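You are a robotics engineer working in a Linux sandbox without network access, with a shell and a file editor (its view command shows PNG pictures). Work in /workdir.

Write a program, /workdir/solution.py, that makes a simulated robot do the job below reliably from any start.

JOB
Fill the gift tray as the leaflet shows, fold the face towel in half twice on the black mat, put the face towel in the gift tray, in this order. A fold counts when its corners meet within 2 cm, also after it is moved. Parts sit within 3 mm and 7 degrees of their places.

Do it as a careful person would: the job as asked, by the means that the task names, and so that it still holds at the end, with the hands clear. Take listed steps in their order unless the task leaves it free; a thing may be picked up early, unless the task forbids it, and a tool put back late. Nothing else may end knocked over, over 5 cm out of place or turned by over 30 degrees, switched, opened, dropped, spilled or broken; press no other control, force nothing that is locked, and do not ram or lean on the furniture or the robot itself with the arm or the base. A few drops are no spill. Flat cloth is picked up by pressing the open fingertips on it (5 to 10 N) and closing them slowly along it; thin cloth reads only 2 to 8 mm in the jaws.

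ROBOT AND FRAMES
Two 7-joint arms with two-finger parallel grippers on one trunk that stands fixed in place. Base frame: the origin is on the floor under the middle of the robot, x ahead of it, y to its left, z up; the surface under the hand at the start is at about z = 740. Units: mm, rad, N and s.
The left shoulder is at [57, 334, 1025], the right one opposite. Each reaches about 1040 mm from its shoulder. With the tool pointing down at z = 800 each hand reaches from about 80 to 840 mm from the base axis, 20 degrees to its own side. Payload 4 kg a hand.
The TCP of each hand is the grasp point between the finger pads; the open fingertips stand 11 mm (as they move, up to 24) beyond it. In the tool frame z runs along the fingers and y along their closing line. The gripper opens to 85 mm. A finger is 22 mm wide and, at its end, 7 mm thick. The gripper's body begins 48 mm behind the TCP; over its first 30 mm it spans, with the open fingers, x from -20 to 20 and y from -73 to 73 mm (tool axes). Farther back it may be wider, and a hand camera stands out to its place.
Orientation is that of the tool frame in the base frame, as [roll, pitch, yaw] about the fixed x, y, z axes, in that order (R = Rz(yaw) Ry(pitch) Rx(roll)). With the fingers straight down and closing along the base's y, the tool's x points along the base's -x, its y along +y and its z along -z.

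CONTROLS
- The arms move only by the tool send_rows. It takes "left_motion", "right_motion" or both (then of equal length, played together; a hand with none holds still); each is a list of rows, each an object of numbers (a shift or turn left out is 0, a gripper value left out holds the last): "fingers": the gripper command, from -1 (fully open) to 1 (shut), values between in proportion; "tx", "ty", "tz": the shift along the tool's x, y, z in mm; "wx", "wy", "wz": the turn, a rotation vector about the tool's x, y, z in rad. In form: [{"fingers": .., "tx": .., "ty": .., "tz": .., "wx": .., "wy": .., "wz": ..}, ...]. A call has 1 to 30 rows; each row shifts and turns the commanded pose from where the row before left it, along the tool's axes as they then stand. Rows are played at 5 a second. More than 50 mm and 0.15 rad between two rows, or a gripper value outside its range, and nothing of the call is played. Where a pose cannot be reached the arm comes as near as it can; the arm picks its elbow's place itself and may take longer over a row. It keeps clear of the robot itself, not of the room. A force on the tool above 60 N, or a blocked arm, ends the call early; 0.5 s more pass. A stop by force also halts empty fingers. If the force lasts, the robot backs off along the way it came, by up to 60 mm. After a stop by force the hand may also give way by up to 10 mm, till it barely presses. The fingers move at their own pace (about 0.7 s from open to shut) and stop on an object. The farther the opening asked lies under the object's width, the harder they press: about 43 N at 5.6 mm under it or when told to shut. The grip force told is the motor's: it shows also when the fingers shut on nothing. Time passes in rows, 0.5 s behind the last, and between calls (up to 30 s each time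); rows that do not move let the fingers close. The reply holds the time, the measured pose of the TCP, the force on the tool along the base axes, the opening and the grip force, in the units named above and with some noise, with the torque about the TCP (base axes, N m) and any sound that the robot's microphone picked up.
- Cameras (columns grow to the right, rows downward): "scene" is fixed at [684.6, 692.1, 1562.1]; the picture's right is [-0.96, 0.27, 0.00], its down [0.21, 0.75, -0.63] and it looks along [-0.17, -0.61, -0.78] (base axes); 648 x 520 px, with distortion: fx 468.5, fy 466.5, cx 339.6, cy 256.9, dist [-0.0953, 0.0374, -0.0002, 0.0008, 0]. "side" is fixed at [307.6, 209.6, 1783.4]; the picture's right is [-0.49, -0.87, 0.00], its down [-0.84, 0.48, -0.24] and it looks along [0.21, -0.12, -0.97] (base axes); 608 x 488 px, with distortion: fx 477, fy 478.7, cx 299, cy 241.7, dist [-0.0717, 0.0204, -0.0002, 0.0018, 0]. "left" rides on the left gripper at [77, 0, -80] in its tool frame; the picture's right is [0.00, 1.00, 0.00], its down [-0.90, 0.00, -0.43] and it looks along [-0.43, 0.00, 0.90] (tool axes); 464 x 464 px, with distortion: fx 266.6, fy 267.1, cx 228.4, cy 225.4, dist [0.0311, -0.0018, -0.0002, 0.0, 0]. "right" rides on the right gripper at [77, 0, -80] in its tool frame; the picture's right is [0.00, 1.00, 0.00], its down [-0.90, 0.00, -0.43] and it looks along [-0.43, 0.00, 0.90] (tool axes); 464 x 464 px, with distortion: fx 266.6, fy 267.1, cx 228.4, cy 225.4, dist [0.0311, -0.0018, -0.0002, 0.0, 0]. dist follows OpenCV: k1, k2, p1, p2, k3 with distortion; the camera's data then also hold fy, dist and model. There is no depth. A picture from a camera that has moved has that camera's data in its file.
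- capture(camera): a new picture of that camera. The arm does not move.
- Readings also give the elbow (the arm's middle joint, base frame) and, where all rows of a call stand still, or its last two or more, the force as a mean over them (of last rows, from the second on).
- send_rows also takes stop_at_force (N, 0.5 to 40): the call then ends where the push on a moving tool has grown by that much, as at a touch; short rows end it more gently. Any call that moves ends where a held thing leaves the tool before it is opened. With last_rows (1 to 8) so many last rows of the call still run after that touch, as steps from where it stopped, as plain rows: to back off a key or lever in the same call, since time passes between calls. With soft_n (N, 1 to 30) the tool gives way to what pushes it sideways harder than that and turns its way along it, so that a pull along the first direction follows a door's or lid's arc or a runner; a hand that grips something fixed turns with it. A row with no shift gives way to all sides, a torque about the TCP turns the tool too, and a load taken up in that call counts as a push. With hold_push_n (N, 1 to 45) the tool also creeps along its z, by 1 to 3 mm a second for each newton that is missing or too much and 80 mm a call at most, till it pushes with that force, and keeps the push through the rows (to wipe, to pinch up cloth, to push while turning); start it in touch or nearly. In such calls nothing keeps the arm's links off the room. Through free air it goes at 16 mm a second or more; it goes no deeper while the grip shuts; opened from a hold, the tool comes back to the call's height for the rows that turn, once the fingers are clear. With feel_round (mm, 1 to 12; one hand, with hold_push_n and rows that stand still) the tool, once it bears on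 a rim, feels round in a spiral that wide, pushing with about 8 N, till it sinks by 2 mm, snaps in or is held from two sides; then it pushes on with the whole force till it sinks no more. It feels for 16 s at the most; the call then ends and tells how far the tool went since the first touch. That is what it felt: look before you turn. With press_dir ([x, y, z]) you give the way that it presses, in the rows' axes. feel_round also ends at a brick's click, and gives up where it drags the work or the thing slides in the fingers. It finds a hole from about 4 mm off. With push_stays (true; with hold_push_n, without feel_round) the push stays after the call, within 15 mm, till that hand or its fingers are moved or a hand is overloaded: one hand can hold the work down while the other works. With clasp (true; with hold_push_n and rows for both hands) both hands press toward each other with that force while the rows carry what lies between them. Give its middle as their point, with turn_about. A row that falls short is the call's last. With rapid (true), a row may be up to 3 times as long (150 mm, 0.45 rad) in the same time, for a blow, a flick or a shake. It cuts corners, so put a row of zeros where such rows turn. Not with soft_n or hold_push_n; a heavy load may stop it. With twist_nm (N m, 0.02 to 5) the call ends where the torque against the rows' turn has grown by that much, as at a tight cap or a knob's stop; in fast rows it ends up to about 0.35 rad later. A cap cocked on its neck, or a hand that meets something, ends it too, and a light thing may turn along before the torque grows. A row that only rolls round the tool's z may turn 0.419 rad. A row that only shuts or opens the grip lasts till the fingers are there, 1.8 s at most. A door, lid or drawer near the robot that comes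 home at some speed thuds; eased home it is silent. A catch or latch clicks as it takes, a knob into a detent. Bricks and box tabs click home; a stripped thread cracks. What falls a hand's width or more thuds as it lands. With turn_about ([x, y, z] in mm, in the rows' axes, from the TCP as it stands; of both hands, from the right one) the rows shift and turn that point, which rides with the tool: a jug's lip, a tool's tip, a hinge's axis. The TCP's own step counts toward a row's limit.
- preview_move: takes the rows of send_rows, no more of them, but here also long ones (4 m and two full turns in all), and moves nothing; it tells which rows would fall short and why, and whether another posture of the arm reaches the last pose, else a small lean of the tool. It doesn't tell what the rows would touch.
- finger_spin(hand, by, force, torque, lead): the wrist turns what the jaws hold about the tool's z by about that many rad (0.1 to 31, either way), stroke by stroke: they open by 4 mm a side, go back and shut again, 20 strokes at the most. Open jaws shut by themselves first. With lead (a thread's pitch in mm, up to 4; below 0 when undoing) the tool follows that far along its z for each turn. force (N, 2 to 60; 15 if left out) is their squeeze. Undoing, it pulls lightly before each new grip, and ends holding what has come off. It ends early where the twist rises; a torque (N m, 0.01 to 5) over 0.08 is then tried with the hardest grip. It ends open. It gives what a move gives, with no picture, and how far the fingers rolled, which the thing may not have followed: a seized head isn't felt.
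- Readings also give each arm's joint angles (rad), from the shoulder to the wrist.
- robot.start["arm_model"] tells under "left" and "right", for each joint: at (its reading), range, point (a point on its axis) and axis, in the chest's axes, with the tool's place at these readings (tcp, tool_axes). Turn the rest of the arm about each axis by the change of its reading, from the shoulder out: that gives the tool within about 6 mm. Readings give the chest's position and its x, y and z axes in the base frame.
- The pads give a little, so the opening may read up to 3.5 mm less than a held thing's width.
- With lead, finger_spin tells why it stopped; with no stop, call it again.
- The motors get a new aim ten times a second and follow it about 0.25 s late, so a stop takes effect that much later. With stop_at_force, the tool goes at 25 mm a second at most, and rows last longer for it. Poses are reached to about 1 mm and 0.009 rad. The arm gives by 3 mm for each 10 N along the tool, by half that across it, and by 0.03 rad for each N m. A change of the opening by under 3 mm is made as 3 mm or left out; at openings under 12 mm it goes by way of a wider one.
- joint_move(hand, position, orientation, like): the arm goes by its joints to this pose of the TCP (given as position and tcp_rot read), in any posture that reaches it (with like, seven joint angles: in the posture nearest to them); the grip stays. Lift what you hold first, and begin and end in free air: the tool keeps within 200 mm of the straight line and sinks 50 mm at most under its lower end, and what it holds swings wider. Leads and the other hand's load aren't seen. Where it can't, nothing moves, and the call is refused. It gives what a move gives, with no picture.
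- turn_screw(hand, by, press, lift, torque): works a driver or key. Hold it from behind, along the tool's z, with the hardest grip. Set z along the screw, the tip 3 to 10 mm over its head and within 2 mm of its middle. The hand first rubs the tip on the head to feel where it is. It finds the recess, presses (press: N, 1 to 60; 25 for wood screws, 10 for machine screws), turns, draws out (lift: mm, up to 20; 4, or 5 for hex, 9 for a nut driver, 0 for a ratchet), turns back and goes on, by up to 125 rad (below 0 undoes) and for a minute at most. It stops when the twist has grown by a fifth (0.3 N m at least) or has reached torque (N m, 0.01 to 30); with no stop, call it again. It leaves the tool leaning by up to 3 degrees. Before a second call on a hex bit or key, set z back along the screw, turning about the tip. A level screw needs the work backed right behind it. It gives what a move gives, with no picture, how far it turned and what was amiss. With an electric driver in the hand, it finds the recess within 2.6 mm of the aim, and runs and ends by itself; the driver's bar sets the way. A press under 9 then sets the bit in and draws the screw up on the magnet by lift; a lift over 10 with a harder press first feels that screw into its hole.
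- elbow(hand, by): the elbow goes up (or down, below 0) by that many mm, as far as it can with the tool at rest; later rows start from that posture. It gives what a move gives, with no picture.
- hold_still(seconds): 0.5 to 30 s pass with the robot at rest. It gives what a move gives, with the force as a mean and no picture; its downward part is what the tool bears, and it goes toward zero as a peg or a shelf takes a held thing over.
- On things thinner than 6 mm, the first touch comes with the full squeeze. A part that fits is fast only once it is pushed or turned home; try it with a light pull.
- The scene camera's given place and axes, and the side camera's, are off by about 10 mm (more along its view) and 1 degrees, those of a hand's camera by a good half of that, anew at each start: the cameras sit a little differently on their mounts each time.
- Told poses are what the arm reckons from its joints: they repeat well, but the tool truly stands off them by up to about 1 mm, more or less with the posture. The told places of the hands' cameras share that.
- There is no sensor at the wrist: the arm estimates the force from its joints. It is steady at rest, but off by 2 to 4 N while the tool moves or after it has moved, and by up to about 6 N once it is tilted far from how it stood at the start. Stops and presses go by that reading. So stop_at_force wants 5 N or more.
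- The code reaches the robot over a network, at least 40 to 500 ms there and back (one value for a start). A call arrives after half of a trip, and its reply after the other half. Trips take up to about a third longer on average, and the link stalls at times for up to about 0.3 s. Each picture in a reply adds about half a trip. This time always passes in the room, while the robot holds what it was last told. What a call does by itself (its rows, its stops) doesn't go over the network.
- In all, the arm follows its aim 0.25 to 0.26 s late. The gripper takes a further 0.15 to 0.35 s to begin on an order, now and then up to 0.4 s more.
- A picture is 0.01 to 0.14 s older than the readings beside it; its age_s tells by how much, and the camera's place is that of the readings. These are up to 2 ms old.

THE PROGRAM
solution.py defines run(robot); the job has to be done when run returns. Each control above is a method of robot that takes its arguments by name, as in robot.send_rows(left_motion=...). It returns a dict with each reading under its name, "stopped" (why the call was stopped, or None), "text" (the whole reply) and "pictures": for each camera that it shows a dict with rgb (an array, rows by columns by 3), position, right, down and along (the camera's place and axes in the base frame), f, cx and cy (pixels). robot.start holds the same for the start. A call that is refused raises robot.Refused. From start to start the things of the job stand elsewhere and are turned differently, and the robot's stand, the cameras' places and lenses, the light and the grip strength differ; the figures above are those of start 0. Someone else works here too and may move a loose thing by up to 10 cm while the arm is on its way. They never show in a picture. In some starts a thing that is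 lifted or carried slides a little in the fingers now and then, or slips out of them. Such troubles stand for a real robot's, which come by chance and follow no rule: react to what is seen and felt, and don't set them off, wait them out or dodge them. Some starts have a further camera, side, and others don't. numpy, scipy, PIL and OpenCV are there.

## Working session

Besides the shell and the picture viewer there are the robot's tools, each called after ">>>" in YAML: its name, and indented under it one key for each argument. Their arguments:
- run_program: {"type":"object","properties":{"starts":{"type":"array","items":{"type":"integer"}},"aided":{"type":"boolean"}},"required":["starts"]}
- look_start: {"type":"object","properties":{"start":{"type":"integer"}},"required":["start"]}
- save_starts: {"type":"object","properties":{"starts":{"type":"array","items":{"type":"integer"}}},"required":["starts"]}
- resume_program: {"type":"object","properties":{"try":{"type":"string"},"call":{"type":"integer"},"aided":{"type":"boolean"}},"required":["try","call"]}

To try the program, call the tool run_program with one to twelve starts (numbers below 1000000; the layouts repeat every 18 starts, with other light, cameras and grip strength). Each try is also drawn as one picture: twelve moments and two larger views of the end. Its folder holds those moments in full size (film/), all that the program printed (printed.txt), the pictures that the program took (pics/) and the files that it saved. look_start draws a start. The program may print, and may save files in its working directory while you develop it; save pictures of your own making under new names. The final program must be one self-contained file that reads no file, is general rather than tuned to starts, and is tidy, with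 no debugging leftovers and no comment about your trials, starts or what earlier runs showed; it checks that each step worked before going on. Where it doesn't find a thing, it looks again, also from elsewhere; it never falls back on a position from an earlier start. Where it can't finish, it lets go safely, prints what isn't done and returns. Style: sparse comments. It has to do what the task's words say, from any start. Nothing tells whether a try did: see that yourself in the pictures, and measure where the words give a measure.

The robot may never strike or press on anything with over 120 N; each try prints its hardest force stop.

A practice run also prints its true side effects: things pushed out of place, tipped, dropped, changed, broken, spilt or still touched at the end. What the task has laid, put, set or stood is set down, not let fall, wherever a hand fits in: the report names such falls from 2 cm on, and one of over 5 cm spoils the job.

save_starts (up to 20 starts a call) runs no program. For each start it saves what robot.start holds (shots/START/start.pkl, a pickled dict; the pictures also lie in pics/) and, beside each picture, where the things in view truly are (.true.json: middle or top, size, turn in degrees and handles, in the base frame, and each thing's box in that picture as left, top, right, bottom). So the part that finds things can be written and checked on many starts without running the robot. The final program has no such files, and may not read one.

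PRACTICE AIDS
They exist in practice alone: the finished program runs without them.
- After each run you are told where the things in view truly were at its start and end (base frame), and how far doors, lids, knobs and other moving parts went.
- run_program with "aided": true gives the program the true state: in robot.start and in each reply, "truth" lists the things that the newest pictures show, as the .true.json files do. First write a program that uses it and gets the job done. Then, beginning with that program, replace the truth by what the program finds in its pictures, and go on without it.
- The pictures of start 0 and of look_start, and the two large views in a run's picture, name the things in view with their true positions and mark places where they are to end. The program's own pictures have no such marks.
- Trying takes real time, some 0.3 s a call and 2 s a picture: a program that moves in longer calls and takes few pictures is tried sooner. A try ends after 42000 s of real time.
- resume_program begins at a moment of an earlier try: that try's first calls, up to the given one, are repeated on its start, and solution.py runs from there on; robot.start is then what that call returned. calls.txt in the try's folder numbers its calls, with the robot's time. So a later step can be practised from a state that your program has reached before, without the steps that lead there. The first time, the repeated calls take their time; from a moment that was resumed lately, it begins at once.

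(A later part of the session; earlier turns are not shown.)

```bash
cd /workdir && cat src/d_hands.py src/e_room.py
```

```text
# ---------------------------------------------------------------- hands

# A hand's pose has z pointing back along the tool, the jaws closing along y and the camera towards -x.
TOOL_AXES = np.diag([-1.0, 1.0, -1.0])
ROW_KEYS = ("tx", "ty", "tz", "wx", "wy", "wz")
WRIST_LENGTH, NEAREST, REACH = 309.5, 265.0, 724.0
WRIST_TURN = (0.1, 5.55)
OPEN = 85.0


def shoulder(side):
    return np.array([60.0, 330.0 * SIGN[side], 1025.0])


def azimuth(side, place):
    return angle_of(np.asarray(place)[:2] - shoulder(side)[:2])


def stretch(side, q):
    return norm(to_base(q, (0, 0, WRIST_LENGTH)) - shoulder(side))


def leaned(side, q):
    """The pose, leaned outwards or inwards as far as it takes to reach it."""
    q = np.array(q, float)
    while not NEAREST < stretch(side, q) < REACH and norm(q[4:]) < 1.1:
        q[4:] += 0.01 * heading(azimuth(side, q)) * np.sign(stretch(side, q) - REACH + 1)
    return q


def wrist_yaws(side, place, yaw, period=2 * PI):
    """The yaws equal to this one that the wrist can take up at that place."""
    low, high = WRIST_TURN
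    start = azimuth(side, place)
    return start + SIGN[side] * np.arange((SIGN[side] * (yaw - start) - low) % period + low, high, period)


def nearest_yaw(side, place, yaw):
    start = azimuth(side, place)
    return start + SIGN[side] * np.clip(SIGN[side] * (yaw - start), *WRIST_TURN)


def tip_length(opening):
    """How far the fingertips stand beyond the TCP."""
    return np.sqrt(57.15 ** 2 - (opening / 2 - 5) ** 2) - 33.15


def gripper_points(opening):
    half, tip = opening / 2, tip_length(opening)
    slices = [(-tip, 11, half + 7), (15 - tip, 11, half + 10), (35 - tip, 12, half + 16), (30, 18, half / 2 + 44)]
    points = [(x * a, y * b, z) for z, x, outer in slices for y in (half, outer) for a in (-1, 0, 1) for b in (-1, 1)]
    points += product((-22, 22), (-70, -45, -20, 0, 20, 45, 70), (48, 75))
    points += product((-100, -77, -55), (-22, 0, 22), (58, 100))
    return np.vstack([points] + [flat(circle(width, count=12)[0], z) for width, z in ((100, 85), (110, 130), (170, 180))])


class Hands:
    def __init__(self, robot):
        self.robot, self.readings = robot, robot.start
        self.mount = {side: np.zeros(6) for side in SIDES}

    def read(self, side, name):
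        return np.array(self.readings[f"{side}_{name}"], float)

    def width(self, side):
        return float(self.read(side, "grip_width"))

    def holds(self, side):
        return self.width(side) > 1.5 and self.read(side, "grip_force") > 3

    def pose(self, side):
        place = self.read(side, "position")
        turn = Rotation.from_euler("xyz", self.read(side, "tcp_rot")).as_matrix() @ TOOL_AXES
        roll = 2.9 - self.read(side, "joint angles")[6]
        return pose_of(place, turn, azimuth(side, place) + SIGN[side] * roll)

    def rows(self, side, path, widths):
        rows = []
        for before, after in zip([self.pose(side)] + path, path):
            axes = turn_of(before) @ TOOL_AXES
            turn = Rotation.from_matrix(axes.T @ turn_of(after) @ TOOL_AXES).as_rotvec()
            rows.append(dict(zip(ROW_KEYS, np.r_[(after[:3] - before[:3]) @ axes, turn].tolist())))
        if widths is not None:
            for row, width in zip(rows, np.broadcast_to(widths, len(rows))):
                row["fingers"] = float(np.clip(1 - 2 * width / OPEN, -1, 1))
        return rows

    def play(self, paths, widths=None, slack=15.0, **options):
        """Follow lists of poses together. True if a touch ended the move."""
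        count = max(map(len, paths.values()))
        rows = {side: self.rows(side, path, (widths or {}).get(side)) for side, path in paths.items()}
        for first in range(0, count, 30):
            motions = {f"{side}_motion": rows[side][first:first + 30] for side in paths}
            self.readings = self.robot.send_rows(**motions, **options)
            log_call(self, paths, min(first + 30, count) - 1, options)  #D
            stopped = self.readings["stopped"]
            if stopped and "left the tool" in stopped:
                raise Slip("it slipped out of the fingers")
            if stopped and "stop_at_force" in options:
                return True
            if stopped and "feel_round" not in options:
                raise Trouble(stopped)
            for side, path in paths.items():
                miss = norm(self.pose(side)[:3] - path[min(first + 30, count) - 1][:3])
                if miss > slack and "hold_push_n" not in options:
                    raise Trouble(f"the {side} hand fell short of its aim")
        return False

    def paths(self, goals, step):
        """Straight lines through each hand's poses, which the hands pass at the same times."""
        paths = {side: [self.pose(side)] for side in goals}
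        stops = {side: np.reshape(goals[side], (-1, 6)) for side in goals}
        for leg in range(max(map(len, stops.values()))):
            gaps = {side: leaned(side, poses[min(leg, len(poses) - 1)]) - paths[side][-1] for side, poses in stops.items()}
            count = 1 + int(max(max(norm(gap[:3]) / step, (abs(gap[3]) + norm(gap[4:])) / 0.135) for gap in gaps.values()))
            for side, gap in gaps.items():
                paths[side] += list(paths[side][-1] + np.outer(np.arange(1, count + 1) / count, gap))
        return {side: path[1:] + path[-1:] for side, path in paths.items()}

    def move(self, goals, widths=None, step=42.0, **options):
        return self.play(self.paths(goals, step), widths, **options)

    def travel(self, goals, height, widths=None, slack=15.0):
        """Go to each hand's goal, no lower than `height` on the way across."""
        here = {side: self.pose(side) for side in goals}
        legs = [{side: at_height(q, max(q[2], height)) for side, q in ends.items()} for ends in (here, goals)] + [goals]
        if all(q[2] > height - 2 for q in goals.values()):
            del legs[1]
        if all(q[2] > height - 2 for q in here.values()):
            del legs[0]
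        self.move({side: [leg[side] for leg in legs] for side in goals}, widths, slack=slack)

    def settle(self, side, goal):
        for _ in range(3):
            miss = goal - self.pose(side)
            if norm(miss[:2]) < 0.4 and abs(miss[2]) < 1.5 and norm(miss[3:]) < 0.008:
                break
            self.move({side: goal - 0.35 * np.clip(miss, -1, 1) * [1, 1, 1, 0, 0, 0]}, step=15)

    def grip(self, widths, count=1, **options):
        ramps = {side: np.linspace(self.width(side), width, count + 1)[1:] for side, width in widths.items()}
        self.play({side: [self.pose(side)] * count for side in widths}, ramps, **options)

    def look(self, side):
        reply = self.robot.capture(camera=side)
        log_capture(self, side, reply)  #D
        return View(reply["pictures"][side], self.mount[side], self.width(side))


# ---------------------------------------------------------------- the table

HIGH_Z = 1060.0     # clear of everything on the table
OVER_Z = 915.0      # clear of everything in the work area
# The work area, from the middle of the mat. The leaflet leans back behind it.
AREA_FRONT, AREA_BACK, AREA_LEFT, AREA_RIGHT = -230.0, 205.0, 375.0, -520.0
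LEAFLET_LEFT = 220.0
TOWEL_TINT = (39, 80, 0.22, 0.25)


class Table:
    """What is known of the things on the table, and the looking that keeps it up to date."""

    def __init__(self, hands):
        self.hands = hands
        self.mat = self.tray = None
        self.places = {}
        self.filled = []
        self.cloth = np.zeros((0, 2))

    # -- room

    def pocket(self, part):
        """The pose of a part in its pocket."""
        return np.r_[to_base(self.tray, (POCKET_X, part.pocket_y, -POCKET_DEPTH)), self.tray[3:]]

    def floor_at(self, xy):
        local = to_local(self.tray, flat(xy, self.tray[2]))[..., :2]
        in_bay = box_gap(pose((BAY_X, 0), 0), BAY_SIZE, local) < 0
        return np.where(box_gap(self.tray, TRAY_SIZE, xy) < 0, self.tray[2] - BAY_DEPTH * in_bay,
                        np.where(box_gap(self.mat, MAT_SIZE, xy) < 0, MAT_Z, TABLE_Z))[()]

    def border_gap(self, points, thing=None):
        """Distance of points from what stands round the work area, which widens to take in a thing."""
        x, y, z = np.moveaxis(points - np.r_[self.mat[:2], TABLE_Z], -1, 0)
        back, left, beside = AREA_BACK, AREA_LEFT, LEAFLET_LEFT
        if thing is not None:
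            tx, ty = thing[:2] - self.mat[:2]
            left = max(left, ty + 45)
            if tx > back + 50 and ty > 100:
                beside = min(beside, ty - 30)
            elif ty < beside:
                back = max(back, tx + 25)
        leaflet = np.maximum.reduce([0.9 * (back + 0.48 * z - x), y - beside, z - 275])
        return np.minimum.reduce([leaflet, np.maximum(left - y, z - 160), np.maximum(y - AREA_RIGHT, z - 90)])

    def tray_gap(self, points):
        local = to_local(self.tray, points)
        return np.maximum.reduce([box_gap(np.zeros(6), TRAY_SIZE, local[:, :2]), local[:, 2],
                                  -box_gap(pose((BAY_X, 0), 0), BAY_SIZE, local[:, :2])])

    def gap(self, points, part=None, leeway=0.0):
        """Distance of points from everything but the table and that part."""
        gaps = [self.border_gap(points, self.places.get(part)) + leeway, self.tray_gap(points)]
        gaps += [other.gap(q, points) for other, q in self.places.items() if other is not part]
        if len(self.cloth):
            beside = norm(points[:, None, :2] - self.cloth).min(1)
            gaps.append(np.maximum(beside + 4, points[:, 2] - TABLE_Z - 45))
        return np.min(gaps, 0)

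    # -- looking

    def outlook(self, side, xy, z=HIGH_Z, yaw=0.0, back=0.0):
        """A pose to look from, lifted until the hand is clear of what stands round the work area."""
        yaw = nearest_yaw(side, xy, yaw)
        place = np.asarray(xy) - back * heading(yaw)
        q = pose(place, z, nearest_yaw(side, place, yaw))
        while q[2] < HIGH_Z and self.border_gap(to_base(leaned(side, q), gripper_points(OPEN))).min() < 12:
            q = raised(q, 20)
        return q

    def look_from(self, goals, height=OVER_Z):
        self.hands.travel(goals, height, dict.fromkeys((side for side in goals if not self.hands.holds(side)), OPEN), 80)
        return {side: self.hands.look(side) for side in goals}

    def make_room(self, side, *places):
        """Take the other hand away from where this one is to work."""
        other = OTHER[side]
        least = max(SIGN[other] * place[1] for place in places) + 330
        if SIGN[other] * self.hands.pose(other)[1] < least - 20:
            xy = (min(self.mat[0] - 70, 450), SIGN[other] * max(least, 200))
            self.hands.travel({other: self.outlook(other, xy)}, OVER_Z)

    def survey(self):
        """Find the mat and the tray, and by their edges how the cameras sit on the hands."""
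        views = {side: [] for side in SIDES}
        for x, y in ((430, 215), (520, 170), (330, 280), (500, 330)):
            goals = {side: self.outlook(side, (x, y * SIGN[side]), 1130) for side in SIDES}
            for side, view in self.look_from(goals, HIGH_Z).items():
                views[side].append(view)
            self.mat = find_mat(views["left"] + views["right"])
            self.tray = find_tray(views["right"][-1:], self.filled)
            if self.mat is not None and self.tray is not None and self.calibrate():
                return
        raise Trouble("the mat or the tray is not to be seen")

    def calibrate(self):
        views = {side: [] for side in SIDES}
        pockets = to_base(self.tray, (POCKET_X - 40, 0, 0))[:2]
        turns = azimuth("right", pockets) - np.array([0.1, 1.6, 3.1, 4.6])
        for offset, left_yaw, right_yaw, z in zip(((-60, 230), (60, 200), (0, 200), (150, 230)),
                                                  (0, PI / 2, PI, 0.6), turns, (990, 930, 990, 930)):
            goals = {"left": self.outlook("left", self.mat[:2] + offset, HIGH_Z, left_yaw),
                     "right": self.outlook("right", pockets, z, right_yaw)}
            for side, view in self.look_from(goals).items():
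                views[side].append(view)
        mount_spread = (6, 6, 6, 0.012, 0.012, 0.012)
        self.mat, mat_share = fit_outline(views["left"], mat_outline, self.mat, (10, 10, 0.1, 0.05, 1e-4, 1e-4),
                                          (10, 6, 4, 2, 2), mount_spread)
        self.tray, share = fit_outline(views["right"], tray_outline(self.filled),
                                       at_height(self.tray, tray_top(self.mat, self.tray)),
                                       (10, 10, 0.05, 0.05, 0.01, 0.01), (12, 8, 5, 3, 2, 2), mount_spread)
        log("calibrated", self.mat, self.tray, mat_share, share, *self.hands.mount.values())  #D
        if mat_share < 0.6 or share < 0.75:
            self.hands.mount["left"][:] = self.hands.mount["right"][:] = 0
            return False
        self.spot_parts(views["left"])
        return True

    def follow_tray(self, view, hidden=()):
        """Bring the tray's pose up to date from a view. False if it does not show the tray."""
        def fit(start, spread, reaches):
            parts = [part.hull(carried(self.pocket(part), self.tray, start)) for part in self.filled]
            return fit_outline([view.without([*parts, *hidden])], tray_outline(self.filled), start, spread, reaches)

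        tray, share = fit(self.tray, (3, 3, 0.02, 0.02, 2e-4, 2e-4), (5, 3, 2))
        if share < 0.62 and (found := find_tray([view], self.filled)) is not None:
            tray, share = fit(at_height(found, tray_top(self.mat, found)), (3, 3, 0.02, 0.02, 0.005, 0.005), (4, 2, 2))
        log("tray", tray, share, tray_error(tray))  #D
        if share < 0.62:
            return False
        self.tray = tray
        self.places.update({part: self.pocket(part) for part in self.filled})
        return True

    def find_tray_again(self):
        for shift in ((0, 0), (-60, 80), (60, -80)):
            goal = self.outlook("right", self.tray[:2] + shift, 1100, back=40)
            self.make_room("right", goal)
            if self.follow_tray(self.look_from({"right": goal})["right"]):
                return
        raise Trouble("the tray is not to be seen")

    def refresh(self):
        """Look over the whole work area again."""
        goals = {"left": self.outlook("left", self.mat[:2] + (-70, 190), 1080),
                 "right": self.outlook("right", (self.tray[0] - 50, min(self.tray[1], self.mat[1] - 230)))}
        views = list(self.look_from(goals).values())
        if not self.follow_tray(views[1]):
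            self.find_tray_again()
        grid = Grid(self.mat[:2] - 330, self.mat[:2] + 330, 6)
        yellow, _ = grid.plan(views, lambda view: view.tint(*TOWEL_TINT), TABLE_Z + 10)
        mask = cv2.morphologyEx((yellow > 0.4).astype(np.uint8), cv2.MORPH_OPEN, np.ones((3, 3)))
        mask[box_gap(self.tray, TRAY_SIZE, grid.xy) < 15] = 0
        self.cloth = grid.xy[::2, ::2][mask[::2, ::2] > 0]
        return views

    # -- parts

    def last_seen(self, part):
        return part.middle(self.places[part])[:2] if part in self.places else None

    def sightings(self, views, part, tilts, known):
        """(score, pose) of what looks like the part, the likeliest first."""
        seeds = [xy for xy in blob_places(views, part) if AREA_FRONT - 10 < xy[0] - self.mat[0] < 430
                 and AREA_RIGHT + 30 < xy[1] - self.mat[1] < 470]
        if known is not None:
            seeds = [known] + sorted(seeds, key=lambda xy: norm(xy - known))
        found = []
        for xy in seeds[:7]:
            score, q = max((best_shift(views, part, part.resting(stance, xy, self.floor_at(xy)), 15, 3)
                            for stance in part.stances(tilts)), key=lambda item: item[0])
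            if score > 0.1:
                score = (score + fit_part(views, part, q)[1]) / 2
                found.append((score - (0 if known is None else min(norm(part.middle(q)[:2] - known), 300) / 1500), q))
        return sorted(found, key=lambda item: -item[0])

    def spot_parts(self, views):
        """Note where the loose parts stand."""
        for part in PARTS:
            if part not in self.filled and is_upright(self.places.get(part, np.zeros(6))):
                for score, q in self.sightings(views, part, [0], self.last_seen(part))[:1]:
                    log("spot", part.name, score, q, error(part, q))  #D
                    if score > 0.35:
                        self.places[part] = q

    def views_round(self, side, xy, yaws, z=OVER_Z):
        goals = [self.outlook(side, xy, z, yaw, back=55) for yaw in yaws]
        self.make_room(side, *goals)
        return [self.look_from({side: goal})[side] for goal in goals]

    def stance_in(self, views, part, xy):
        """(score, pose) of a part near xy that may stand, lie or lean, also on top of something."""
        floor = self.floor_at(xy)
        tries = [best_shift(views, part, part.resting(stance, xy, floor + lift), 24, 4)
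                 for stance in part.stances((0, 0.6, 1.1, PI / 2, 2.0, PI)) for lift in (0, 14, 30)]
        tries.sort(key=lambda item: -item[0])
        kept = []
        for _, q in tries:
            if len(kept) < 7 and all(norm(turn_of(q)[:, 2] - turn_of(other)[:, 2]) > 0.6 or
                                     (part.box and abs(wrap(q[3] - other[3], PI)) > 0.5) for other in kept):
                kept.append(q)
        fits = []
        for q in kept:
            along = [q + np.r_[turn_of(q)[:, 2] * shift, 0, 0, 0] for shift in ([0] if is_upright(q) else range(-21, 22, 7))]
            q = max(along, key=lambda q: fit_part(views, part, q, (3, 3, 3, 0.15, 0.15, 0.15))[1])
            for _ in range(2):
                q, share = fit_part(views, part, q, (5, 5, 5, 0.2, 0.2, 0.2))
            fits.append(((best_shift(views, part, q, 0, 1)[0] + 2 * share) / 3, q))
        log("   stances", *[f"{s:.2f}/{np.rad2deg(norm(q[4:])):.0f}@{np.rad2deg(angle_of(-q[4:])):.0f}" for s, q in fits])  #D
        return max(fits, key=lambda item: item[0])

    def sits(self, part, views):
        """Whether the views show the part down in its pocket."""
        q = self.pocket(part)
        sunk, proud = (fit_part(views, part, raised(q, lift), (1, 1, 1, 0.01, 0.01, 0.01), True)[1]
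                       for lift in (0, POCKET_DEPTH))
        log("   sits", sunk, proud, error(part, q))  #D
        return sunk > max(proud, 0.35)

    def examine(self, part, xy):
        """Look at a place from three sides. True if the part is there; its pose is then noted."""
        side = min(SIDES, key=lambda side: abs(norm(xy - shoulder(side)[:2]) - 500))
        at_pocket = norm(xy - self.pocket(part)[:2]) < 20
        side = "right" if at_pocket else side
        views = self.views_round(side, xy, azimuth(side, xy) + SIGN[side] * np.array([0.3, 2.1, 4.0]))
        if at_pocket and self.sits(part, views):
            self.places[part] = self.pocket(part)
            return True
        near = [part.middle(q)[:2] for _, q in self.sightings(views, part, (0, PI / 2, PI), xy)]
        score, q = self.stance_in(views, part, next((seen for seen in near if norm(seen - xy) < 90), xy))
        log("examine", part.name, xy, score, q, error(part, q))  #D
        if score > 0.45:
            xy = part.middle(q)[:2]
            standing = is_upright(q) and abs(q[2] - self.floor_at(xy)) < 5
            self.places[part] = pose(xy, self.floor_at(xy), q[3]) if standing else q
        return score > 0.45

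    def search(self, part):
        """Find a part that may have been moved or have fallen over, looking from more and more places."""
        views, tried = self.refresh(), [self.pocket(other)[:2] for other in self.filled]
        known = self.last_seen(part)
        for look in range(10):
            if look:
                offset = np.array([(80, -60)[look % 2], (320, 220, 170)[look % 3]])
                goals = {side: self.outlook(side, self.mat[:2] + offset * (1, SIGN[side]), 1020 if look < 3 else 940,
                                            SIGN[side] * (look * 1.75 % 5.5)) for side in SIDES}
                views = views[-2:] + list(self.look_from(goals).values())
            for score, q in self.sightings(views, part, (0, PI / 2, PI), known)[:3]:
                xy = part.middle(q)[:2]
                log("  sighting", score, xy, error(part, q))  #D
                if score > (0.15 if look > 1 else 0.3) and all(norm(xy - other) > 18 for other in tried):
                    tried.append(xy)
                    if self.examine(part, xy):
                        return
        raise Trouble("it is not to be seen")
```

```bash
cd /workdir && cat src/i_fold.py src/z_run.py
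```

```text
# ---------------------------------------------------------------- folding the towel

HELD_WIDTH = {"left": 130.0, "right": 127.5}    # folded once, as each hand sees it while it holds the edge
STRIP_WIDTH = 125.0
PACKET_LENGTH = 182.0
LEAD = 10.0         # of the upper layer in the first fold: half of what the inner layers gain in the second
UNROLL = 41.0       # how far beyond the fingers a held edge comes to lie
PINCH_LINE = 52.0   # of the second fold's pinch, from the open side
CARRY = {"inner": (36.0, 52.0), "angle": 0.0, "tilt": 0.05}


def arc(start, end, height):
    return [raised(start + (end - start) * (1 - np.cos(angle)) / 2, height * np.sin(angle))
            for angle in np.linspace(0.5, PI, 8)]


class Folder:
    def __init__(self, table):
        self.table, self.hands, self.cloth = table, table.hands, Cloth(table)
        self.spreader = Spreader(self.cloth)
        self.folds, self.place = 0, None

    def finish(self):
        self.table.refresh()
        self.table.cloth = np.zeros((0, 2))
        for _ in range(20):
            try:
                if self.advance():
                    return
            except Trouble as trouble:
                print("face towel:", trouble)
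                self.cloth.let_go()
        raise Trouble("the face towel does not lie folded in the tray")

    def advance(self):
        """Take the towel one step on. True once it lies folded in the tray."""
        if self.folds == 0:
            return self.first_fold(self.spreader.spread())
        outline = self.inspect()
        if self.folds == 1:
            return self.second_fold(outline)
        if box_gap(self.table.tray, TRAY_SIZE, outline.centre) > 0:
            return self.put_in_tray(outline)
        if box_gap(self.bay(), BAY_SIZE, outline.points).max() > 0:
            return self.slide(outline.centre, self.bay()[:2])
        return True

    def bay(self):
        return np.r_[to_base(self.table.tray, (BAY_X, 0, -BAY_DEPTH)), self.table.tray[3:]]

    def inspect(self):
        """The towel's outline, if it is as it should be after the folds made so far."""
        cloth, folds, self.folds = self.cloth, self.folds, 0
        for _ in range(2):
            outline = cloth.overview(self.place + (40, 0), 1010, 742 + 8 * folds, cloth.nearer_hand(self.place))
            near, self.place = norm(outline.centre - self.place) < 40, outline.centre
            if near and outline.seen.all():
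                break
        ways, size = outline.axes()
        short, long = ways[np.argsort(size)]
        length = outline.width(outline.centre, long)
        widths = np.array([outline.width(outline.centre + y * (length / 2 - 35) * long, short) for y in (-1, 1)])
        log(("", "STRIP", "PACKET")[folds], size, length, widths, outline.area / np.prod(size), layers(folds, outline))  #D
        if not (abs(length - (TOWEL_LONG + 5, PACKET_LENGTH)[folds - 1]) < 22
                and np.abs(widths - STRIP_WIDTH).max() < 8 + 10 * folds and outline.area > 0.85 * np.prod(size)):
            raise Trouble("its corners do not meet")
        self.folds = folds
        return outline

    def creep(self, back, misses):
        """Bring the held edge on until misses() tells that it is where it belongs."""
        for _ in range(3):
            seen = misses()
            rest = {side: np.clip(np.nan_to_num(miss), 0, 30) for side, miss in seen.items()}
            log("   creep", *seen.values(), *[self.hands.pose(side)[:2] for side in seen], towel_truth())  #D
            if max(rest.values()) < 3.5:
                return
            here = {side: self.hands.pose(side) for side in rest}
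            there = {side: shifted(here[side], -miss * back) for side, miss in rest.items()}
            self.cloth.sweep([{side: raised((here[side] + there[side]) / 2, 16) for side in rest}, there], 8)

    def first_fold(self, outline):
        """Bring the far corners onto the near ones."""
        cloth, hands = self.cloth, self.hands
        (back, left), _ = outline.axes()
        note_order()  #D
        for side, xy in zip(SIDES, outline.box()[[2, 1]]):
            cloth.take_corner(side, outline.corner_near(xy, 22), -SIGN[side] * left)
        left = unit(hands.pose("left")[:2] - hands.pose("right")[:2])
        back = -across(left)
        taut = {side: shifted(at_height(hands.pose(side), PINCH_Z + 13), 10 * back) for side in SIDES}
        cloth.move(taut, 8)
        cloth.move({side: arc(q, shifted(q, (UNROLL + 42 - TOWEL_SHORT) * back - LEAD * left), 78) for side, q in taut.items()}, 15)

        def miss(side):
            line = hands.pose(side)[:2] - 18 * SIGN[side] * left
            return 2 * (cloth.outline(side, self.table.floor_at(line) + 4).width(line, back) - HELD_WIDTH[side])

        self.creep(back, lambda: {side: miss(side) for side in SIDES})
        self.folds, self.place = 1, (hands.pose("left")[:2] + hands.pose("right")[:2]) / 2 + 25 * back
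        log("folding", hands.pose("left")[:3], hands.pose("right")[:3])  #D
        cloth.release(*SIDES)

    def second_fold(self, strip):
        """Bring the left end onto the right one."""
        cloth, hands = self.cloth, self.hands
        (back, left), _ = strip.axes()
        lower, upper = (strip.square_corner(xy, (way, -back)) for xy, way in zip(strip.box()[[0, 3]], (-left, left)))
        cloth.pinch("left", Pinch(upper + PINCH_LINE * back - 16 * left, -back, 44.0, 2, -0.1 * left))
        log("   ends", lower, upper, towel_truth())  #D

        # Drawing it a little to the left leaves room for a hand between it and the gifts.
        room = min(part.gap(q, flat(lower + 40 * back + 14 * left, q[2] + 20)) for part, q in self.table.places.items())
        pull = np.clip(80 - room, 4, 30) * left
        start, lower = shifted(raised(hands.pose("left"), 8), pull), lower + 14 * left + pull

        def path():
            return arc(start, pose(lower + PINCH_LINE * back + (UNROLL + 13) * left, PINCH_Z + 26, start[3]), 108)

        def miss():
            return cloth.outline("left", 749).reach(hands.pose("left")[:2] - 20 * heading(start[3]), -left) - UNROLL - 5

        self.folds = 0
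        cloth.move({"left": [start] + path()[:5]}, 18)
        guess = lower  #D
        lower = cloth.outline("left").square_corner(lower, (-left, -back))
        log("   lower corner", guess, lower, towel_truth())  #D
        cloth.move({"left": path()[5:]}, 15)
        self.creep(left, lambda: {"left": miss()})
        log("folding", hands.pose("left")[:3])  #D
        self.folds, self.place = 2, hands.pose("left")[:2] + 50 * left + 12 * back
        cloth.release("left", towards=-left)

    def over_bay(self, turn, ahead=0.0, height=0.0, tilt=0.0):
        """The right hand's pose over where the towel's corners are to lie, turned by `turn` from the tray."""
        bay = self.bay()
        place = to_base(bay, (ahead - 50, 24, height + 32))
        near = azimuth("right", bay) - np.mean(WRIST_TURN)
        return pose(place, place[2], near + wrap(bay[3] + turn - near), tilt * heading(bay[3]))

    def put_in_tray(self, packet):
        """Take the towel by its four corners and lay it in the bay, the closed end towards the gifts."""
        cloth, hands, table = self.cloth, self.hands, self.table
        (back, left), _ = packet.axes()
        inward = heading(angle_of(left) - CARRY["angle"])
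        inner_finger = packet.square_corner(packet.box()[0], (-left, -back)) + CARRY["inner"] @ np.array([back, left])
        pinch = Pinch(inner_finger - 30 * inward, across(inward), 60.0, 4, 0.28 * inward)
        table.find_tray_again()
        table.make_room("right", pinch.place, packet.centre)

        def awkward(q):
            laid = self.over_bay(q[3] - angle_of(left))
            roll = abs(laid[3] - azimuth("right", laid) + np.mean(WRIST_TURN))
            return 100 * max(roll - 2.3, 0) + max(8 - table.border_gap(to_base(laid, gripper_points(60))).min(), 0)

        q = min(cloth.pinch_poses("right", pinch), key=lambda option: option[0] + awkward(option[1]))[1]
        self.folds, turn = 0, q[3] - angle_of(left)
        cloth.pinch("right", pinch, q)
        log("   pinched", towel_truth(hands) and layers())  #D
        start = hands.pose("right")
        cloth.move({"right": [shifted(raised(start, 136 * np.sin(angle)), 95 * (1 - np.cos(angle)) * left)
                              for angle in (0.4, 0.8, 1.2)] + [shifted(raised(start, 260), 110 * left)]}, 20)
        cloth.move({"right": self.over_bay(turn, 110, 260, 0.2)}, 25, slack=40)
        log("   hanging", hands.width("right"), towel_truth(hands) and layers())  #D
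        hands.look("right")  #D
        way = ((134, 158, 0.2), (95, 124, 0.2), (52, 82, 0.2), (14, 40, CARRY["tilt"]), (0, 18, CARRY["tilt"]))
        cloth.move({"right": [self.over_bay(turn, *stop) for stop in way]}, 14)
        cloth.move({"right": self.over_bay(turn, 0, -12, CARRY["tilt"])}, 4, stop_at_force=5)
        log("   laid", hands.pose("right") - self.over_bay(turn), towel_truth(hands) and layers())  #D
        cloth.release_stack("right", heading(self.bay()[3]))
        self.folds, self.place = 2, self.bay()[:2]

    def slide(self, xy, goal):
        """Press the fingertips lightly on the folded towel and move it."""
        hands = self.hands
        q = self.cloth.pinch_pose("right", Pinch(xy, heading(self.table.tray[3]), 40.0))[1]
        hands.travel({"right": raised(q, 70)}, 880, {"right": 40.0})
        hands.move({"right": q}, step=4, stop_at_force=5)
        hands.move({"right": shifted(raised(hands.pose("right"), 1), goal - xy)}, step=4)
        hands.move({"right": at_height(hands.pose("right"), 880)})
        self.place = goal


def run(robot):
    hands = Hands(robot)
    table = Table(hands)
    try:
        table.survey()
        Filler(table).fill()
        Folder(table).finish()
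    except Trouble as trouble:
        print("Not done:", trouble)
```

```bash
cd /workdir && cat src/g_cloth.py src/h_towel.py
```

```text
# ---------------------------------------------------------------- the towel in pictures

TOWEL_SHORT, TOWEL_LONG = 250.0, 350.0
CLOTH_Z = 746.0


@dataclass(frozen=True)
class Corner:
    place: np.ndarray
    inward: np.ndarray
    flaw: float     # 0 for a sharp right angle with straight sides, over 4 for a poor one
    angle: float = PI / 2
    held_by: str = None


def towel_image(view):
    """0 to 1: how much of each pixel is towel."""
    yellow, chroma = view.tint(*TOWEL_TINT), view.sat * view.val
    usual = np.median(chroma[yellow > 0.9]) if (yellow > 0.9).any() else 1.0
    not_wood = band(1 - view.rgb[..., 2] / (view.rgb[..., 1] + 1e-3), 0.32, 9, 0.06)
    return band(view.hue, *TOWEL_TINT[:2], 4) * np.minimum(chroma / min(0.8 * usual, 0.3), not_wood)


class Outline:
    """The towel's outline on the plane at z, counterclockwise, a point to every 2 mm."""

    def __init__(self, view, centre, z=CLOTH_Z):
        self.view, self.z = view, z
        grid = Grid(np.subtract(centre, 400), np.add(centre, 400), 1.6)
        towel, seen = grid.plan([view], towel_image, z)
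        contours = cv2.findContours((towel > 0.5).astype(np.uint8), cv2.RETR_EXTERNAL, cv2.CHAIN_APPROX_NONE)[0]
        cells = max(contours, key=cv2.contourArea, default=np.zeros((1, 1, 2), np.int32))
        self.area = cv2.contourArea(cells) * grid.cell ** 2
        if self.area < 2500:
            raise Unseen("it is not to be seen")
        cells = cells[::-1 if cv2.contourArea(cells, True) < 0 else 1, 0]
        ring = gaussian_filter1d(grid.low + cells * grid.cell, 1.2, axis=0, mode="wrap")
        run = np.r_[0, np.cumsum(norm(np.diff(ring, axis=0)))]
        self.points = np.stack([np.interp(np.arange(0, run[-1], 2.0), run, column) for column in ring.T], -1)
        seen = cv2.erode(seen.astype(np.uint8), np.ones((5, 5)))
        self.seen = sample(seen.astype(np.float32), grid.cells(self.points)) > 0.99
        self.centre = self.points.mean(0)

    def corners(self):
        points, count = self.points, len(self.points)
        back, ahead = (unit(np.roll(points, shift, 0) - points) for shift in (9, -9))
        sharpness = np.where(np.sum(across(ahead) * back, 1) > 0, np.sum(back * ahead, 1), -1)
        found = []
        for i in np.flatnonzero((sharpness == maximum_filter1d(sharpness, 17, mode="wrap")) & (sharpness > -0.75)):
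            arms = [(i + sense * np.arange(4, 21)) % count for sense in (-1, 1)]
            if not self.seen[i]:
                continue
            middles = [points[arm].mean(0) for arm in arms]
            ways = [unit(points[arm[9:]].mean(0) - points[arm[:8]].mean(0)) for arm in arms]
            bent = sum(np.std(points[arm] @ across(way)) for arm, way in zip(arms, ways))
            angle = np.arccos(np.clip(ways[0] @ ways[1], -1, 1))
            normals = across(np.array(ways))
            meet = np.linalg.lstsq(normals, np.sum(normals * middles, 1), rcond=0.1)[0]
            blunt = norm(meet - points[i])
            inward = unit(middles[0] + middles[1] - 2 * points[i]) if blunt > 6 else unit(ways[0] + ways[1])
            found.append(Corner(meet if blunt < 6 else points[i] - inward, inward,
                                abs(angle - PI / 2) / 0.17 + bent / 0.7 + max(blunt - 2, 0) / 1.5, angle))
        return sorted(found, key=lambda corner: corner.flaw)

    def corner_near(self, xy, within):
        near = [corner for corner in self.corners() if norm(corner.place - xy) < within]
        return min(near, key=lambda corner: corner.flaw + norm(corner.place - xy) * 4 / within, default=None)

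    def edge_share(self, start, end):
        """How much of the way between two places runs along an edge of the cloth that is in view."""
        way = unit(end - start)
        along, aside = np.arange(40, norm(end - start) - 40, 3.0), np.arange(-16, 16.1, 1.0)
        uv = self.view.project(flat(start + along[:, None, None] * way + aside[:, None] * across(way), self.z + 3))
        shade = gaussian_filter1d(np.log(sample(self.view.rgb, uv).sum(-1) + 0.1), 1.5, axis=0)
        slope = np.abs(shade[:, 3:] - shade[:, :-3])
        seen = sample(self.view.clear, uv).min(1) > 0.99
        total = 0 * slope[0]
        for row in np.minimum(slope[seen] / 0.1, 1):
            total = np.maximum(total, maximum_filter1d(total, 3) - 0.3) + row
        return total.max() / max(seen.sum(), 40)

    def box(self):
        """The four corners of the smallest rectangle round it: near right, far right, far left, near left."""
        corners = cv2.boxPoints(cv2.minAreaRect(self.points.astype(np.float32))).astype(float)
        return corners[np.argsort(angle_of(corners - corners.mean(0)))]

    def axes(self):
        """The directions of its box, away from the robot and to the left, and its size along them."""
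        box = self.box()
        sides = np.array([box[1] - box[0], box[3] - box[0]])
        return unit(sides), norm(sides)

    def reach(self, origin, way, within=12.0):
        """How far the cloth reaches from a place in a direction; NaN if its edge there is not in view."""
        offsets = self.points[self.seen] - origin
        ahead = offsets[np.abs(offsets @ across(way)) < within] @ way
        ahead = ahead[ahead > max(ahead.max(initial=0) - 8, 10)]
        return np.median(ahead) if len(ahead) > 3 else np.nan

    def width(self, origin, way):
        return self.reach(origin, way) + self.reach(origin, -way)

    def square_corner(self, near, ways):
        """Where two edges meet near a place, given the directions in which they face."""
        inside = near - 36 * np.sum(ways, 0)
        misses = np.nan_to_num([self.reach(inside, way, 14) - 36 for way in ways])
        return near + (misses * (np.abs(misses) < 25)) @ np.array(ways)


# ---------------------------------------------------------------- holding cloth

PINCH_Z = 768.5     # of the TCP, with the fingertips on one layer
HANG_Z = 1190.0
DEPTH = 14.0        # of a pinch from the edge that the jaws close across
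INSET = 20.0        # of a pinch from the corner


@dataclass(frozen=True)
class Pinch:
    place: np.ndarray
    ridge: np.ndarray       # the jaws close across this direction
    opening: float = 36.0
    layers: int = 1
    tilt: tuple = (0.0, 0.0)


def corner_pinches(corner):
    """The ways to take a corner: across either of its edges, or across its tip if that is folded."""
    if corner.angle < 1.15:
        return [Pinch(corner.place + 30 * corner.inward, corner.inward, 44.0)]
    ridges = {sense: heading(angle_of(corner.inward) + sense * min(corner.angle, 2.0) / 2) for sense in (1, -1)}
    return [Pinch(corner.place + INSET * ridge - sense * DEPTH * across(ridge), ridge) for sense, ridge in ridges.items()]


class Cloth:
    """Looking at the towel, and taking, moving and letting go of it."""

    def __init__(self, table):
        self.table, self.hands = table, table.hands
        self.trail = {}     # for each hand that holds cloth, the angle from its yaw to where the cloth runs

    def outline(self, side, z=CLOTH_Z):
        hidden = [part.hull(q) for part, q in self.table.places.items()]
        hidden += [to_base(self.hands.pose(other), gripper_points(10)[:-24]) for other in self.trail if other != side]
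        return Outline(self.hands.look(side).without(hidden), self.hands.pose(side)[:2], z)

    def overview(self, xy, height=1140.0, z=CLOTH_Z, side="left"):
        """The outline from a hand that goes over xy."""
        goal = self.table.outlook(side, xy, height)
        if not self.trail:
            self.table.make_room(side, goal, xy - (0, 100 * SIGN[side]))
        self.hands.travel({side: goal}, OVER_Z, {side: OPEN}, 80)
        outline = self.outline(side, z)
        log("overview", outline.area, outline.box().round().astype(int).tolist(), outline.corners()[:5], towel_truth())  #D
        return outline

    def find(self, xy):
        """The whole outline of the towel, which was last near xy."""
        mat = self.table.mat[:2]
        for place in (xy, mat - (0, 250), mat + (0, 250), mat + (130, 0), mat - (130, 0)):
            try:
                outline = self.overview(place - (35, 0), side=self.nearer_hand(place))
                if outline.seen.all():
                    return outline
                return self.overview(outline.centre - (35, 0), 1180, side=self.nearer_hand(outline.centre))
            except Unseen:
                continue
        raise Unseen("it is not to be seen")

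    def nearer_hand(self, xy):
        return "left" if xy[1] > self.table.mat[1] - 90 else "right"

    def pinch_poses(self, side, pinch):
        """(cost, pose) for each way to make a pinch; the camera is best over the ridge."""
        for yaw in wrist_yaws(side, pinch.place, angle_of(pinch.ridge), PI):
            q = leaned(side, pose(pinch.place, PINCH_Z + self.table.floor_at(pinch.place) - MAT_Z, yaw, pinch.tilt))
            q[:2] -= 22 * q[4:]
            gap = self.table.gap(to_base(q, gripper_points(pinch.opening))).min()
            uneven = abs((q[4:] - pinch.tilt) @ across(pinch.ridge))
            lean = norm(q[4:] - pinch.tilt)
            yield max(8 - gap, 0) + 3 * (heading(yaw) @ pinch.ridge > 0) + 30 * uneven + 40 * lean ** 2, q

    def pinch_pose(self, side, pinch):
        return cheapest(self.pinch_poses(side, pinch))

    def pinch(self, side, pinch, q=None):
        hands, q = self.hands, self.pinch_pose(side, pinch)[1] if q is None else q
        hands.travel({side: raised(q, 16 + 8 * pinch.layers)}, 880, {side: pinch.opening})
        self.trail[side] = wrap(angle_of(pinch.ridge) - q[3])
        if not hands.move({side: raised(q, -14)}, step=4, stop_at_force=5):
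            raise Trouble("the fingers found no towel")
        touch = hands.pose(side)  #D
        hands.grip({side: 0}, int(pinch.opening / 3.6), hold_push_n=7)
        log("   pinch", side, touch[:3], touch[4:], hands.pose(side)[2], "w", hands.width(side), hands.read(side, "grip_force"), "gap", self.table.gap(to_base(q, gripper_points(pinch.opening))).min())  #D
        if hands.width(side) < 1.5:
            raise Trouble("the fingers did not get hold of the towel")

    def corner_pinch(self, side, corner, along):
        """(cost, pinch) for a corner; `along` is the edge to be held, or None."""
        options = []
        for pinch in corner_pinches(corner):
            off = 0 if along is None else np.arccos(np.clip(pinch.ridge @ along, -1, 1))
            if along is not None and off < 0.25 and corner.angle > 1.15:
                pinch = replace(pinch, ridge=along)
            liked = pinch.ridge @ (0, -SIGN[side])
            options.append((self.pinch_pose(side, pinch)[0] + 40 * off - liked, pinch))
        return cheapest(options)

    def take_corner(self, side, corner, along=None):
        """Look at a corner from close by, and pinch it."""
        q = self.pinch_pose(side, self.corner_pinch(side, corner, along)[1])[1]
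        self.hands.travel({side: at_height(q, 880)}, 880, {side: OPEN})
        close = self.outline(side).corner_near(corner.place, 35)
        log("corner", side, corner, close, corner_truth(close or corner))  #D
        if close is None:
            raise Trouble("the towel's corner is not where it was")
        self.pinch(side, self.corner_pinch(side, close, along)[1])
        self.trail[side] = wrap(angle_of(close.inward if along is None else along) - self.hands.pose(side)[3])

    def holding(self, side, xy, z, inward):
        """The pose that holds the cloth at xy with the cloth leaving the fingers in that direction."""
        near = self.hands.pose(side)[3] if len(self.trail) > 1 else azimuth(side, xy) + SIGN[side] * np.mean(WRIST_TURN)
        q = pose(xy, z, nearest_yaw(side, xy, near + wrap(angle_of(np.asarray(inward, float)) - self.trail[side] - near)))
        while q[2] < OVER_Z and self.table.gap(to_base(leaned(side, q), gripper_points(45))).min() < 5:
            q = raised(q, 5)
        return q

    def both(self, centre, span, z):
        """Poses for both hands side by side, with the cloth running from one to the other."""
        return {side: self.holding(side, np.add(centre, (0, SIGN[side] * span / 2)), z, (0, -SIGN[side]))
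                for side in SIDES}

    def span(self):
        return norm(self.hands.pose("left")[:3] - self.hands.pose("right")[:3])

    def move(self, goals, step=30.0, **options):
        touched = self.hands.move(goals, step=step, **options)
        if any(self.hands.width(side) < 1.5 for side in self.trail):
            raise Slip("it slipped out of the fingers")
        return touched

    def sweep(self, stops, step=25.0):
        self.move({side: [stop[side] for stop in stops] for side in stops[0]}, step)

    def release(self, *sides, towards=(0.0, 0.0)):
        """Open the fingers. With `towards` the hands move that way, so that no finger pushes the cloth back."""
        hands = self.hands
        for side in sides:
            self.trail.pop(side, None)
        shares = np.arange(1, 10) / 9
        hands.play({side: [shifted(hands.pose(side), 24 * share * np.asarray(towards)) for share in shares] for side in sides},
                   {side: hands.width(side) + 40 * shares for side in sides})
        hands.move({side: shifted(raised(hands.pose(side), 36), 20 * np.asarray(towards)) for side in sides}, step=10)
        hands.move({side: raised(hands.pose(side), 80) for side in sides})

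    def release_stack(self, side, inward):
        """Let go of several layers: the inner finger pins them down while the outer one moves away."""
        hands = self.hands
        hands.play({side: [hands.pose(side)] * 7}, hold_push_n=7)
        log("   pressed", hands.pose(side), hands.width(side), hands.read(side, "ft_force"))  #D
        del self.trail[side]
        q, widths = hands.pose(side), np.linspace(hands.width(side), 62, 15)
        sense = np.sign(turn_of(q)[:2, 1] @ inward)
        tips = to_base(q, np.stack([0 * widths, sense * widths / 2, -tip_length(widths)], -1))
        hands.play({side: [q + np.r_[tips[0] - tip, 0, 0, 0] for tip in tips[1:]]}, {side: widths[1:]}, hold_push_n=6)
        hands.move({side: raised(hands.pose(side), 32)}, step=8)
        hands.move({side: raised(hands.pose(side), 80)})

    def let_go(self):
        """After a step has failed: lay down on the mat what the hands still hold, and lift them."""
        hands, centre = self.hands, self.table.mat[:2] + (0, 90)
        for side in [side for side in self.trail if hands.width(side) < 1.5]:
            self.release(side)
        if any(hands.pose(side)[2] > 880 for side in self.trail):
            stops = [(centre + (90, 0), max(hands.pose(side)[2] for side in self.trail)), (centre - (140, 0), PINCH_Z + 28)]
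            if len(self.trail) > 1:
                self.sweep([self.both(xy, self.span(), z) for xy, z in stops])
            else:
                side, = self.trail
                self.table.make_room(side, centre)
                self.sweep([{side: self.holding(side, xy, z, (1, 0))} for xy, z in stops])
        if self.trail:
            self.release(*self.trail)


# ---------------------------------------------------------------- spreading the towel out

class Spreader:
    def __init__(self, cloth):
        self.cloth, self.table, self.hands = cloth, cloth.table, cloth.hands
        self.tried = []

    def right_edge(self):
        """The least y at which the towel and the hands keep clear of the tray."""
        table = self.table
        tray = to_base(table.tray, flat(rectangle(TRAY_SIZE, inset=0)[0]))[:, 1].max()
        parts = max([part.hull(table.pocket(part))[:, 1].max() for part in table.filled], default=-np.inf)
        return max(table.mat[1] - TOWEL_LONG / 2, tray + 24, parts + 44)

    def middle(self):
        return np.array([self.table.mat[0], self.right_edge() + TOWEL_LONG / 2])

    def is_spread(self, outline):
        corners = [outline.corner_near(xy, 22) for xy in outline.box()]
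        if any(corner is None for corner in corners):
            return False
        places = np.array([corner.place for corner in corners])
        misses = norm(places - np.roll(places, -1, 0)) - [TOWEL_SHORT, TOWEL_LONG] * 2
        log("   flat?", corners, misses, outline.area / (TOWEL_LONG * TOWEL_SHORT), places.mean(0) - self.middle())  #D
        return (np.abs(misses).max() < 14 and max(corner.flaw for corner in corners) < 9
                and outline.area > 0.96 * TOWEL_LONG * TOWEL_SHORT and abs(outline.axes()[0][0, 1]) < 0.2
                and norm(places.mean(0) - self.middle()) < 55)

    def spread(self):
        """Bring the towel to lie flat on the mat, a long side towards the robot, and return its outline."""
        for _ in range(8):
            outline = self.cloth.find(self.middle())
            if self.is_spread(outline):
                return outline
            if box_gap(self.table.mat, MAT_SIZE, outline.centre) > 30 or outline.centre[1] < self.right_edge():
                self.fetch(outline)
            elif corners := self.long_side(outline) or self.long_side(self.lay_diagonal(outline)):
                self.lay_flat(corners)
            self.cloth.let_go()
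        raise Trouble("it does not come to lie flat")

    def fetch(self, outline):
        """Take the towel anywhere and lift it over the mat."""
        cloth = self.cloth
        places = [xy for xy in Grid(outline.centre - 120, outline.centre + 120, 30).xy.reshape(-1, 2)
                  if cv2.pointPolygonTest(outline.points.astype(np.float32), xy.tolist(), True) > 20]
        pinches = [Pinch(xy, heading(angle), 56.0, 8) for xy in places + [outline.centre] for angle in (0, 0.8, 1.6, 2.4)]
        side, pinch = min(product(SIDES, pinches), key=lambda option: cloth.pinch_pose(*option)[0]
                          + sum(10 for place in self.tried[-3:] if norm(option[1].place - place) < 20))
        self.tried.append(pinch.place)
        self.table.make_room(side, pinch.place, self.middle())
        cloth.pinch(side, pinch)
        cloth.move({side: at_height(self.hands.pose(side), 1130)}, slack=80)

    def loose_corner(self, outline):
        """The corner that looks most like one of the towel's own, and has not just been tried."""
        def cost(corner):
            again = sum(norm(corner.place - place) < 20 for place in self.tried[-3:])
            return (corner.flaw - norm(corner.place - outline.centre) / 12 + 6 * again
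                    + self.cloth.corner_pinch("left", corner, None)[0] / 2)

        corner = min(outline.corners(), key=cost, default=None)
        if corner is None:
            raise Trouble("it shows no corner")
        self.tried.append(corner.place)
        return corner

    def trail_out(self):
        """Hang the towel from the left hand and draw it along the table.

        Returns the corner at its tail, and whether it is long enough to be held by the opposite one.
        """
        cloth, table, way = self.cloth, self.table, unit((-0.35, 1))
        start = np.array([table.mat[0] + 25, max(self.right_edge() + 10, table.mat[1] - 60)])
        table.make_room("left", start)
        cloth.move({"left": [raised(self.hands.pose("left"), 60), cloth.holding("left", start, HANG_Z, -way)]})
        cloth.move({"left": cloth.holding("left", start + 400 * way, 965, -way)}, 22)
        self.hands.travel({"right": table.outlook("right", start + 70 * way, 960)}, 960, {"right": OPEN})
        outline = cloth.outline("right")
        tip = outline.points[np.argmin(outline.points @ way)]
        log("tail", tip, (tip - start) @ way, outline.corner_near(tip, 25), towel_truth())  #D
        return outline.corner_near(tip, 25) or Corner(tip, way, 9.0), (tip - start) @ way < 105

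    def lay_diagonal(self, outline):
        """Get hold of two opposite corners and lay the towel down between them; the right hand keeps its hold."""
        cloth, table, hands = self.cloth, self.table, self.hands
        corner = self.loose_corner(outline)
        for _ in range(3):
            table.make_room("left", corner.place)
            cloth.take_corner("left", corner)
            corner, opposite = self.trail_out()
            if opposite:
                break
            cloth.move({"left": at_height(hands.pose("left") - [0, 40, 0, 0, 0, 0], PINCH_Z + 45)}, 22)
            cloth.release("left")
        else:
            raise Trouble("its corners do not come apart")
        cloth.take_corner("right", corner)
        span = np.hypot(TOWEL_LONG, TOWEL_SHORT) - 2 * np.hypot(INSET, DEPTH)
        y = min(self.right_edge() + 34 + span, table.mat[1] + 305) - span / 2
        front, middle, back = (np.array([table.mat[0] + x, y]) for x in (-175, -35, 115))
        cloth.move({"right": raised(hands.pose("right"), 40)})
        cloth.sweep([cloth.both(middle, span - 70, 1010)])
        cloth.move(cloth.both(middle, span, 1010), 4, stop_at_force=6)
        span = cloth.span()
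        log("diagonal", span, *[hands.read(side, "ft_force") for side in SIDES], towel_truth(hands))  #D
        cloth.sweep([cloth.both(front, span, 1000), cloth.both(back, span, PINCH_Z + 8)])
        cloth.release("left")
        return cloth.overview(back + (-140, 60), 1060)

    def long_side(self, outline):
        """For each hand a corner of a long side that nothing covers, or None."""
        corners = [corner for corner in outline.corners() if corner.flaw < 14]
        for side, trail in self.cloth.trail.items():
            q = self.hands.pose(side)
            corners.append(Corner(q[:2] - INSET * heading(q[3] + trail), heading(q[3] + trail), 0.0, held_by=side))
        options = []
        for left, right in permutations(corners, 2):
            way = left.place - right.place
            off = abs(norm(way) - TOWEL_LONG + 20 * bool(right.held_by))
            if way[1] > 150 and off < (45 if right.held_by else 28):
                share = outline.edge_share(left.place, right.place)
                log("   side", left, right, off, share)  #D
                if share > 0.7:
                    options.append(((left.flaw + right.flaw) / 60 + off / 150 - share, {"left": left, "right": right}))
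        return cheapest(options)[1]

    def lay_flat(self, corners):
        """Take a long side by its corners and draw the towel out on the mat towards the robot."""
        cloth, hands, middle = self.cloth, self.hands, self.middle()
        if "right" in cloth.trail and not corners["right"].held_by:
            cloth.release("right")
        for side in SIDES:
            if side not in cloth.trail:
                cloth.take_corner(side, corners[side], unit(corners[OTHER[side]].place - corners[side].place))
        cloth.move({side: raised(hands.pose(side), 50) for side in SIDES})
        cloth.sweep([cloth.both(middle + (100, 0), 280, 1050)])
        cloth.move(cloth.both(middle + (100, 0), TOWEL_LONG - 2 * INSET + 2, 1050), 4, stop_at_force=6)
        span = cloth.span()
        log("edge", span, *[hands.read(side, "ft_force") for side in SIDES], towel_truth(hands))  #D
        cloth.sweep([cloth.both(middle + (x, 0), span, z) for x, z in ((165, 1010), (-85, 800), (-115, PINCH_Z + 5))])
        cloth.release(*SIDES)
```

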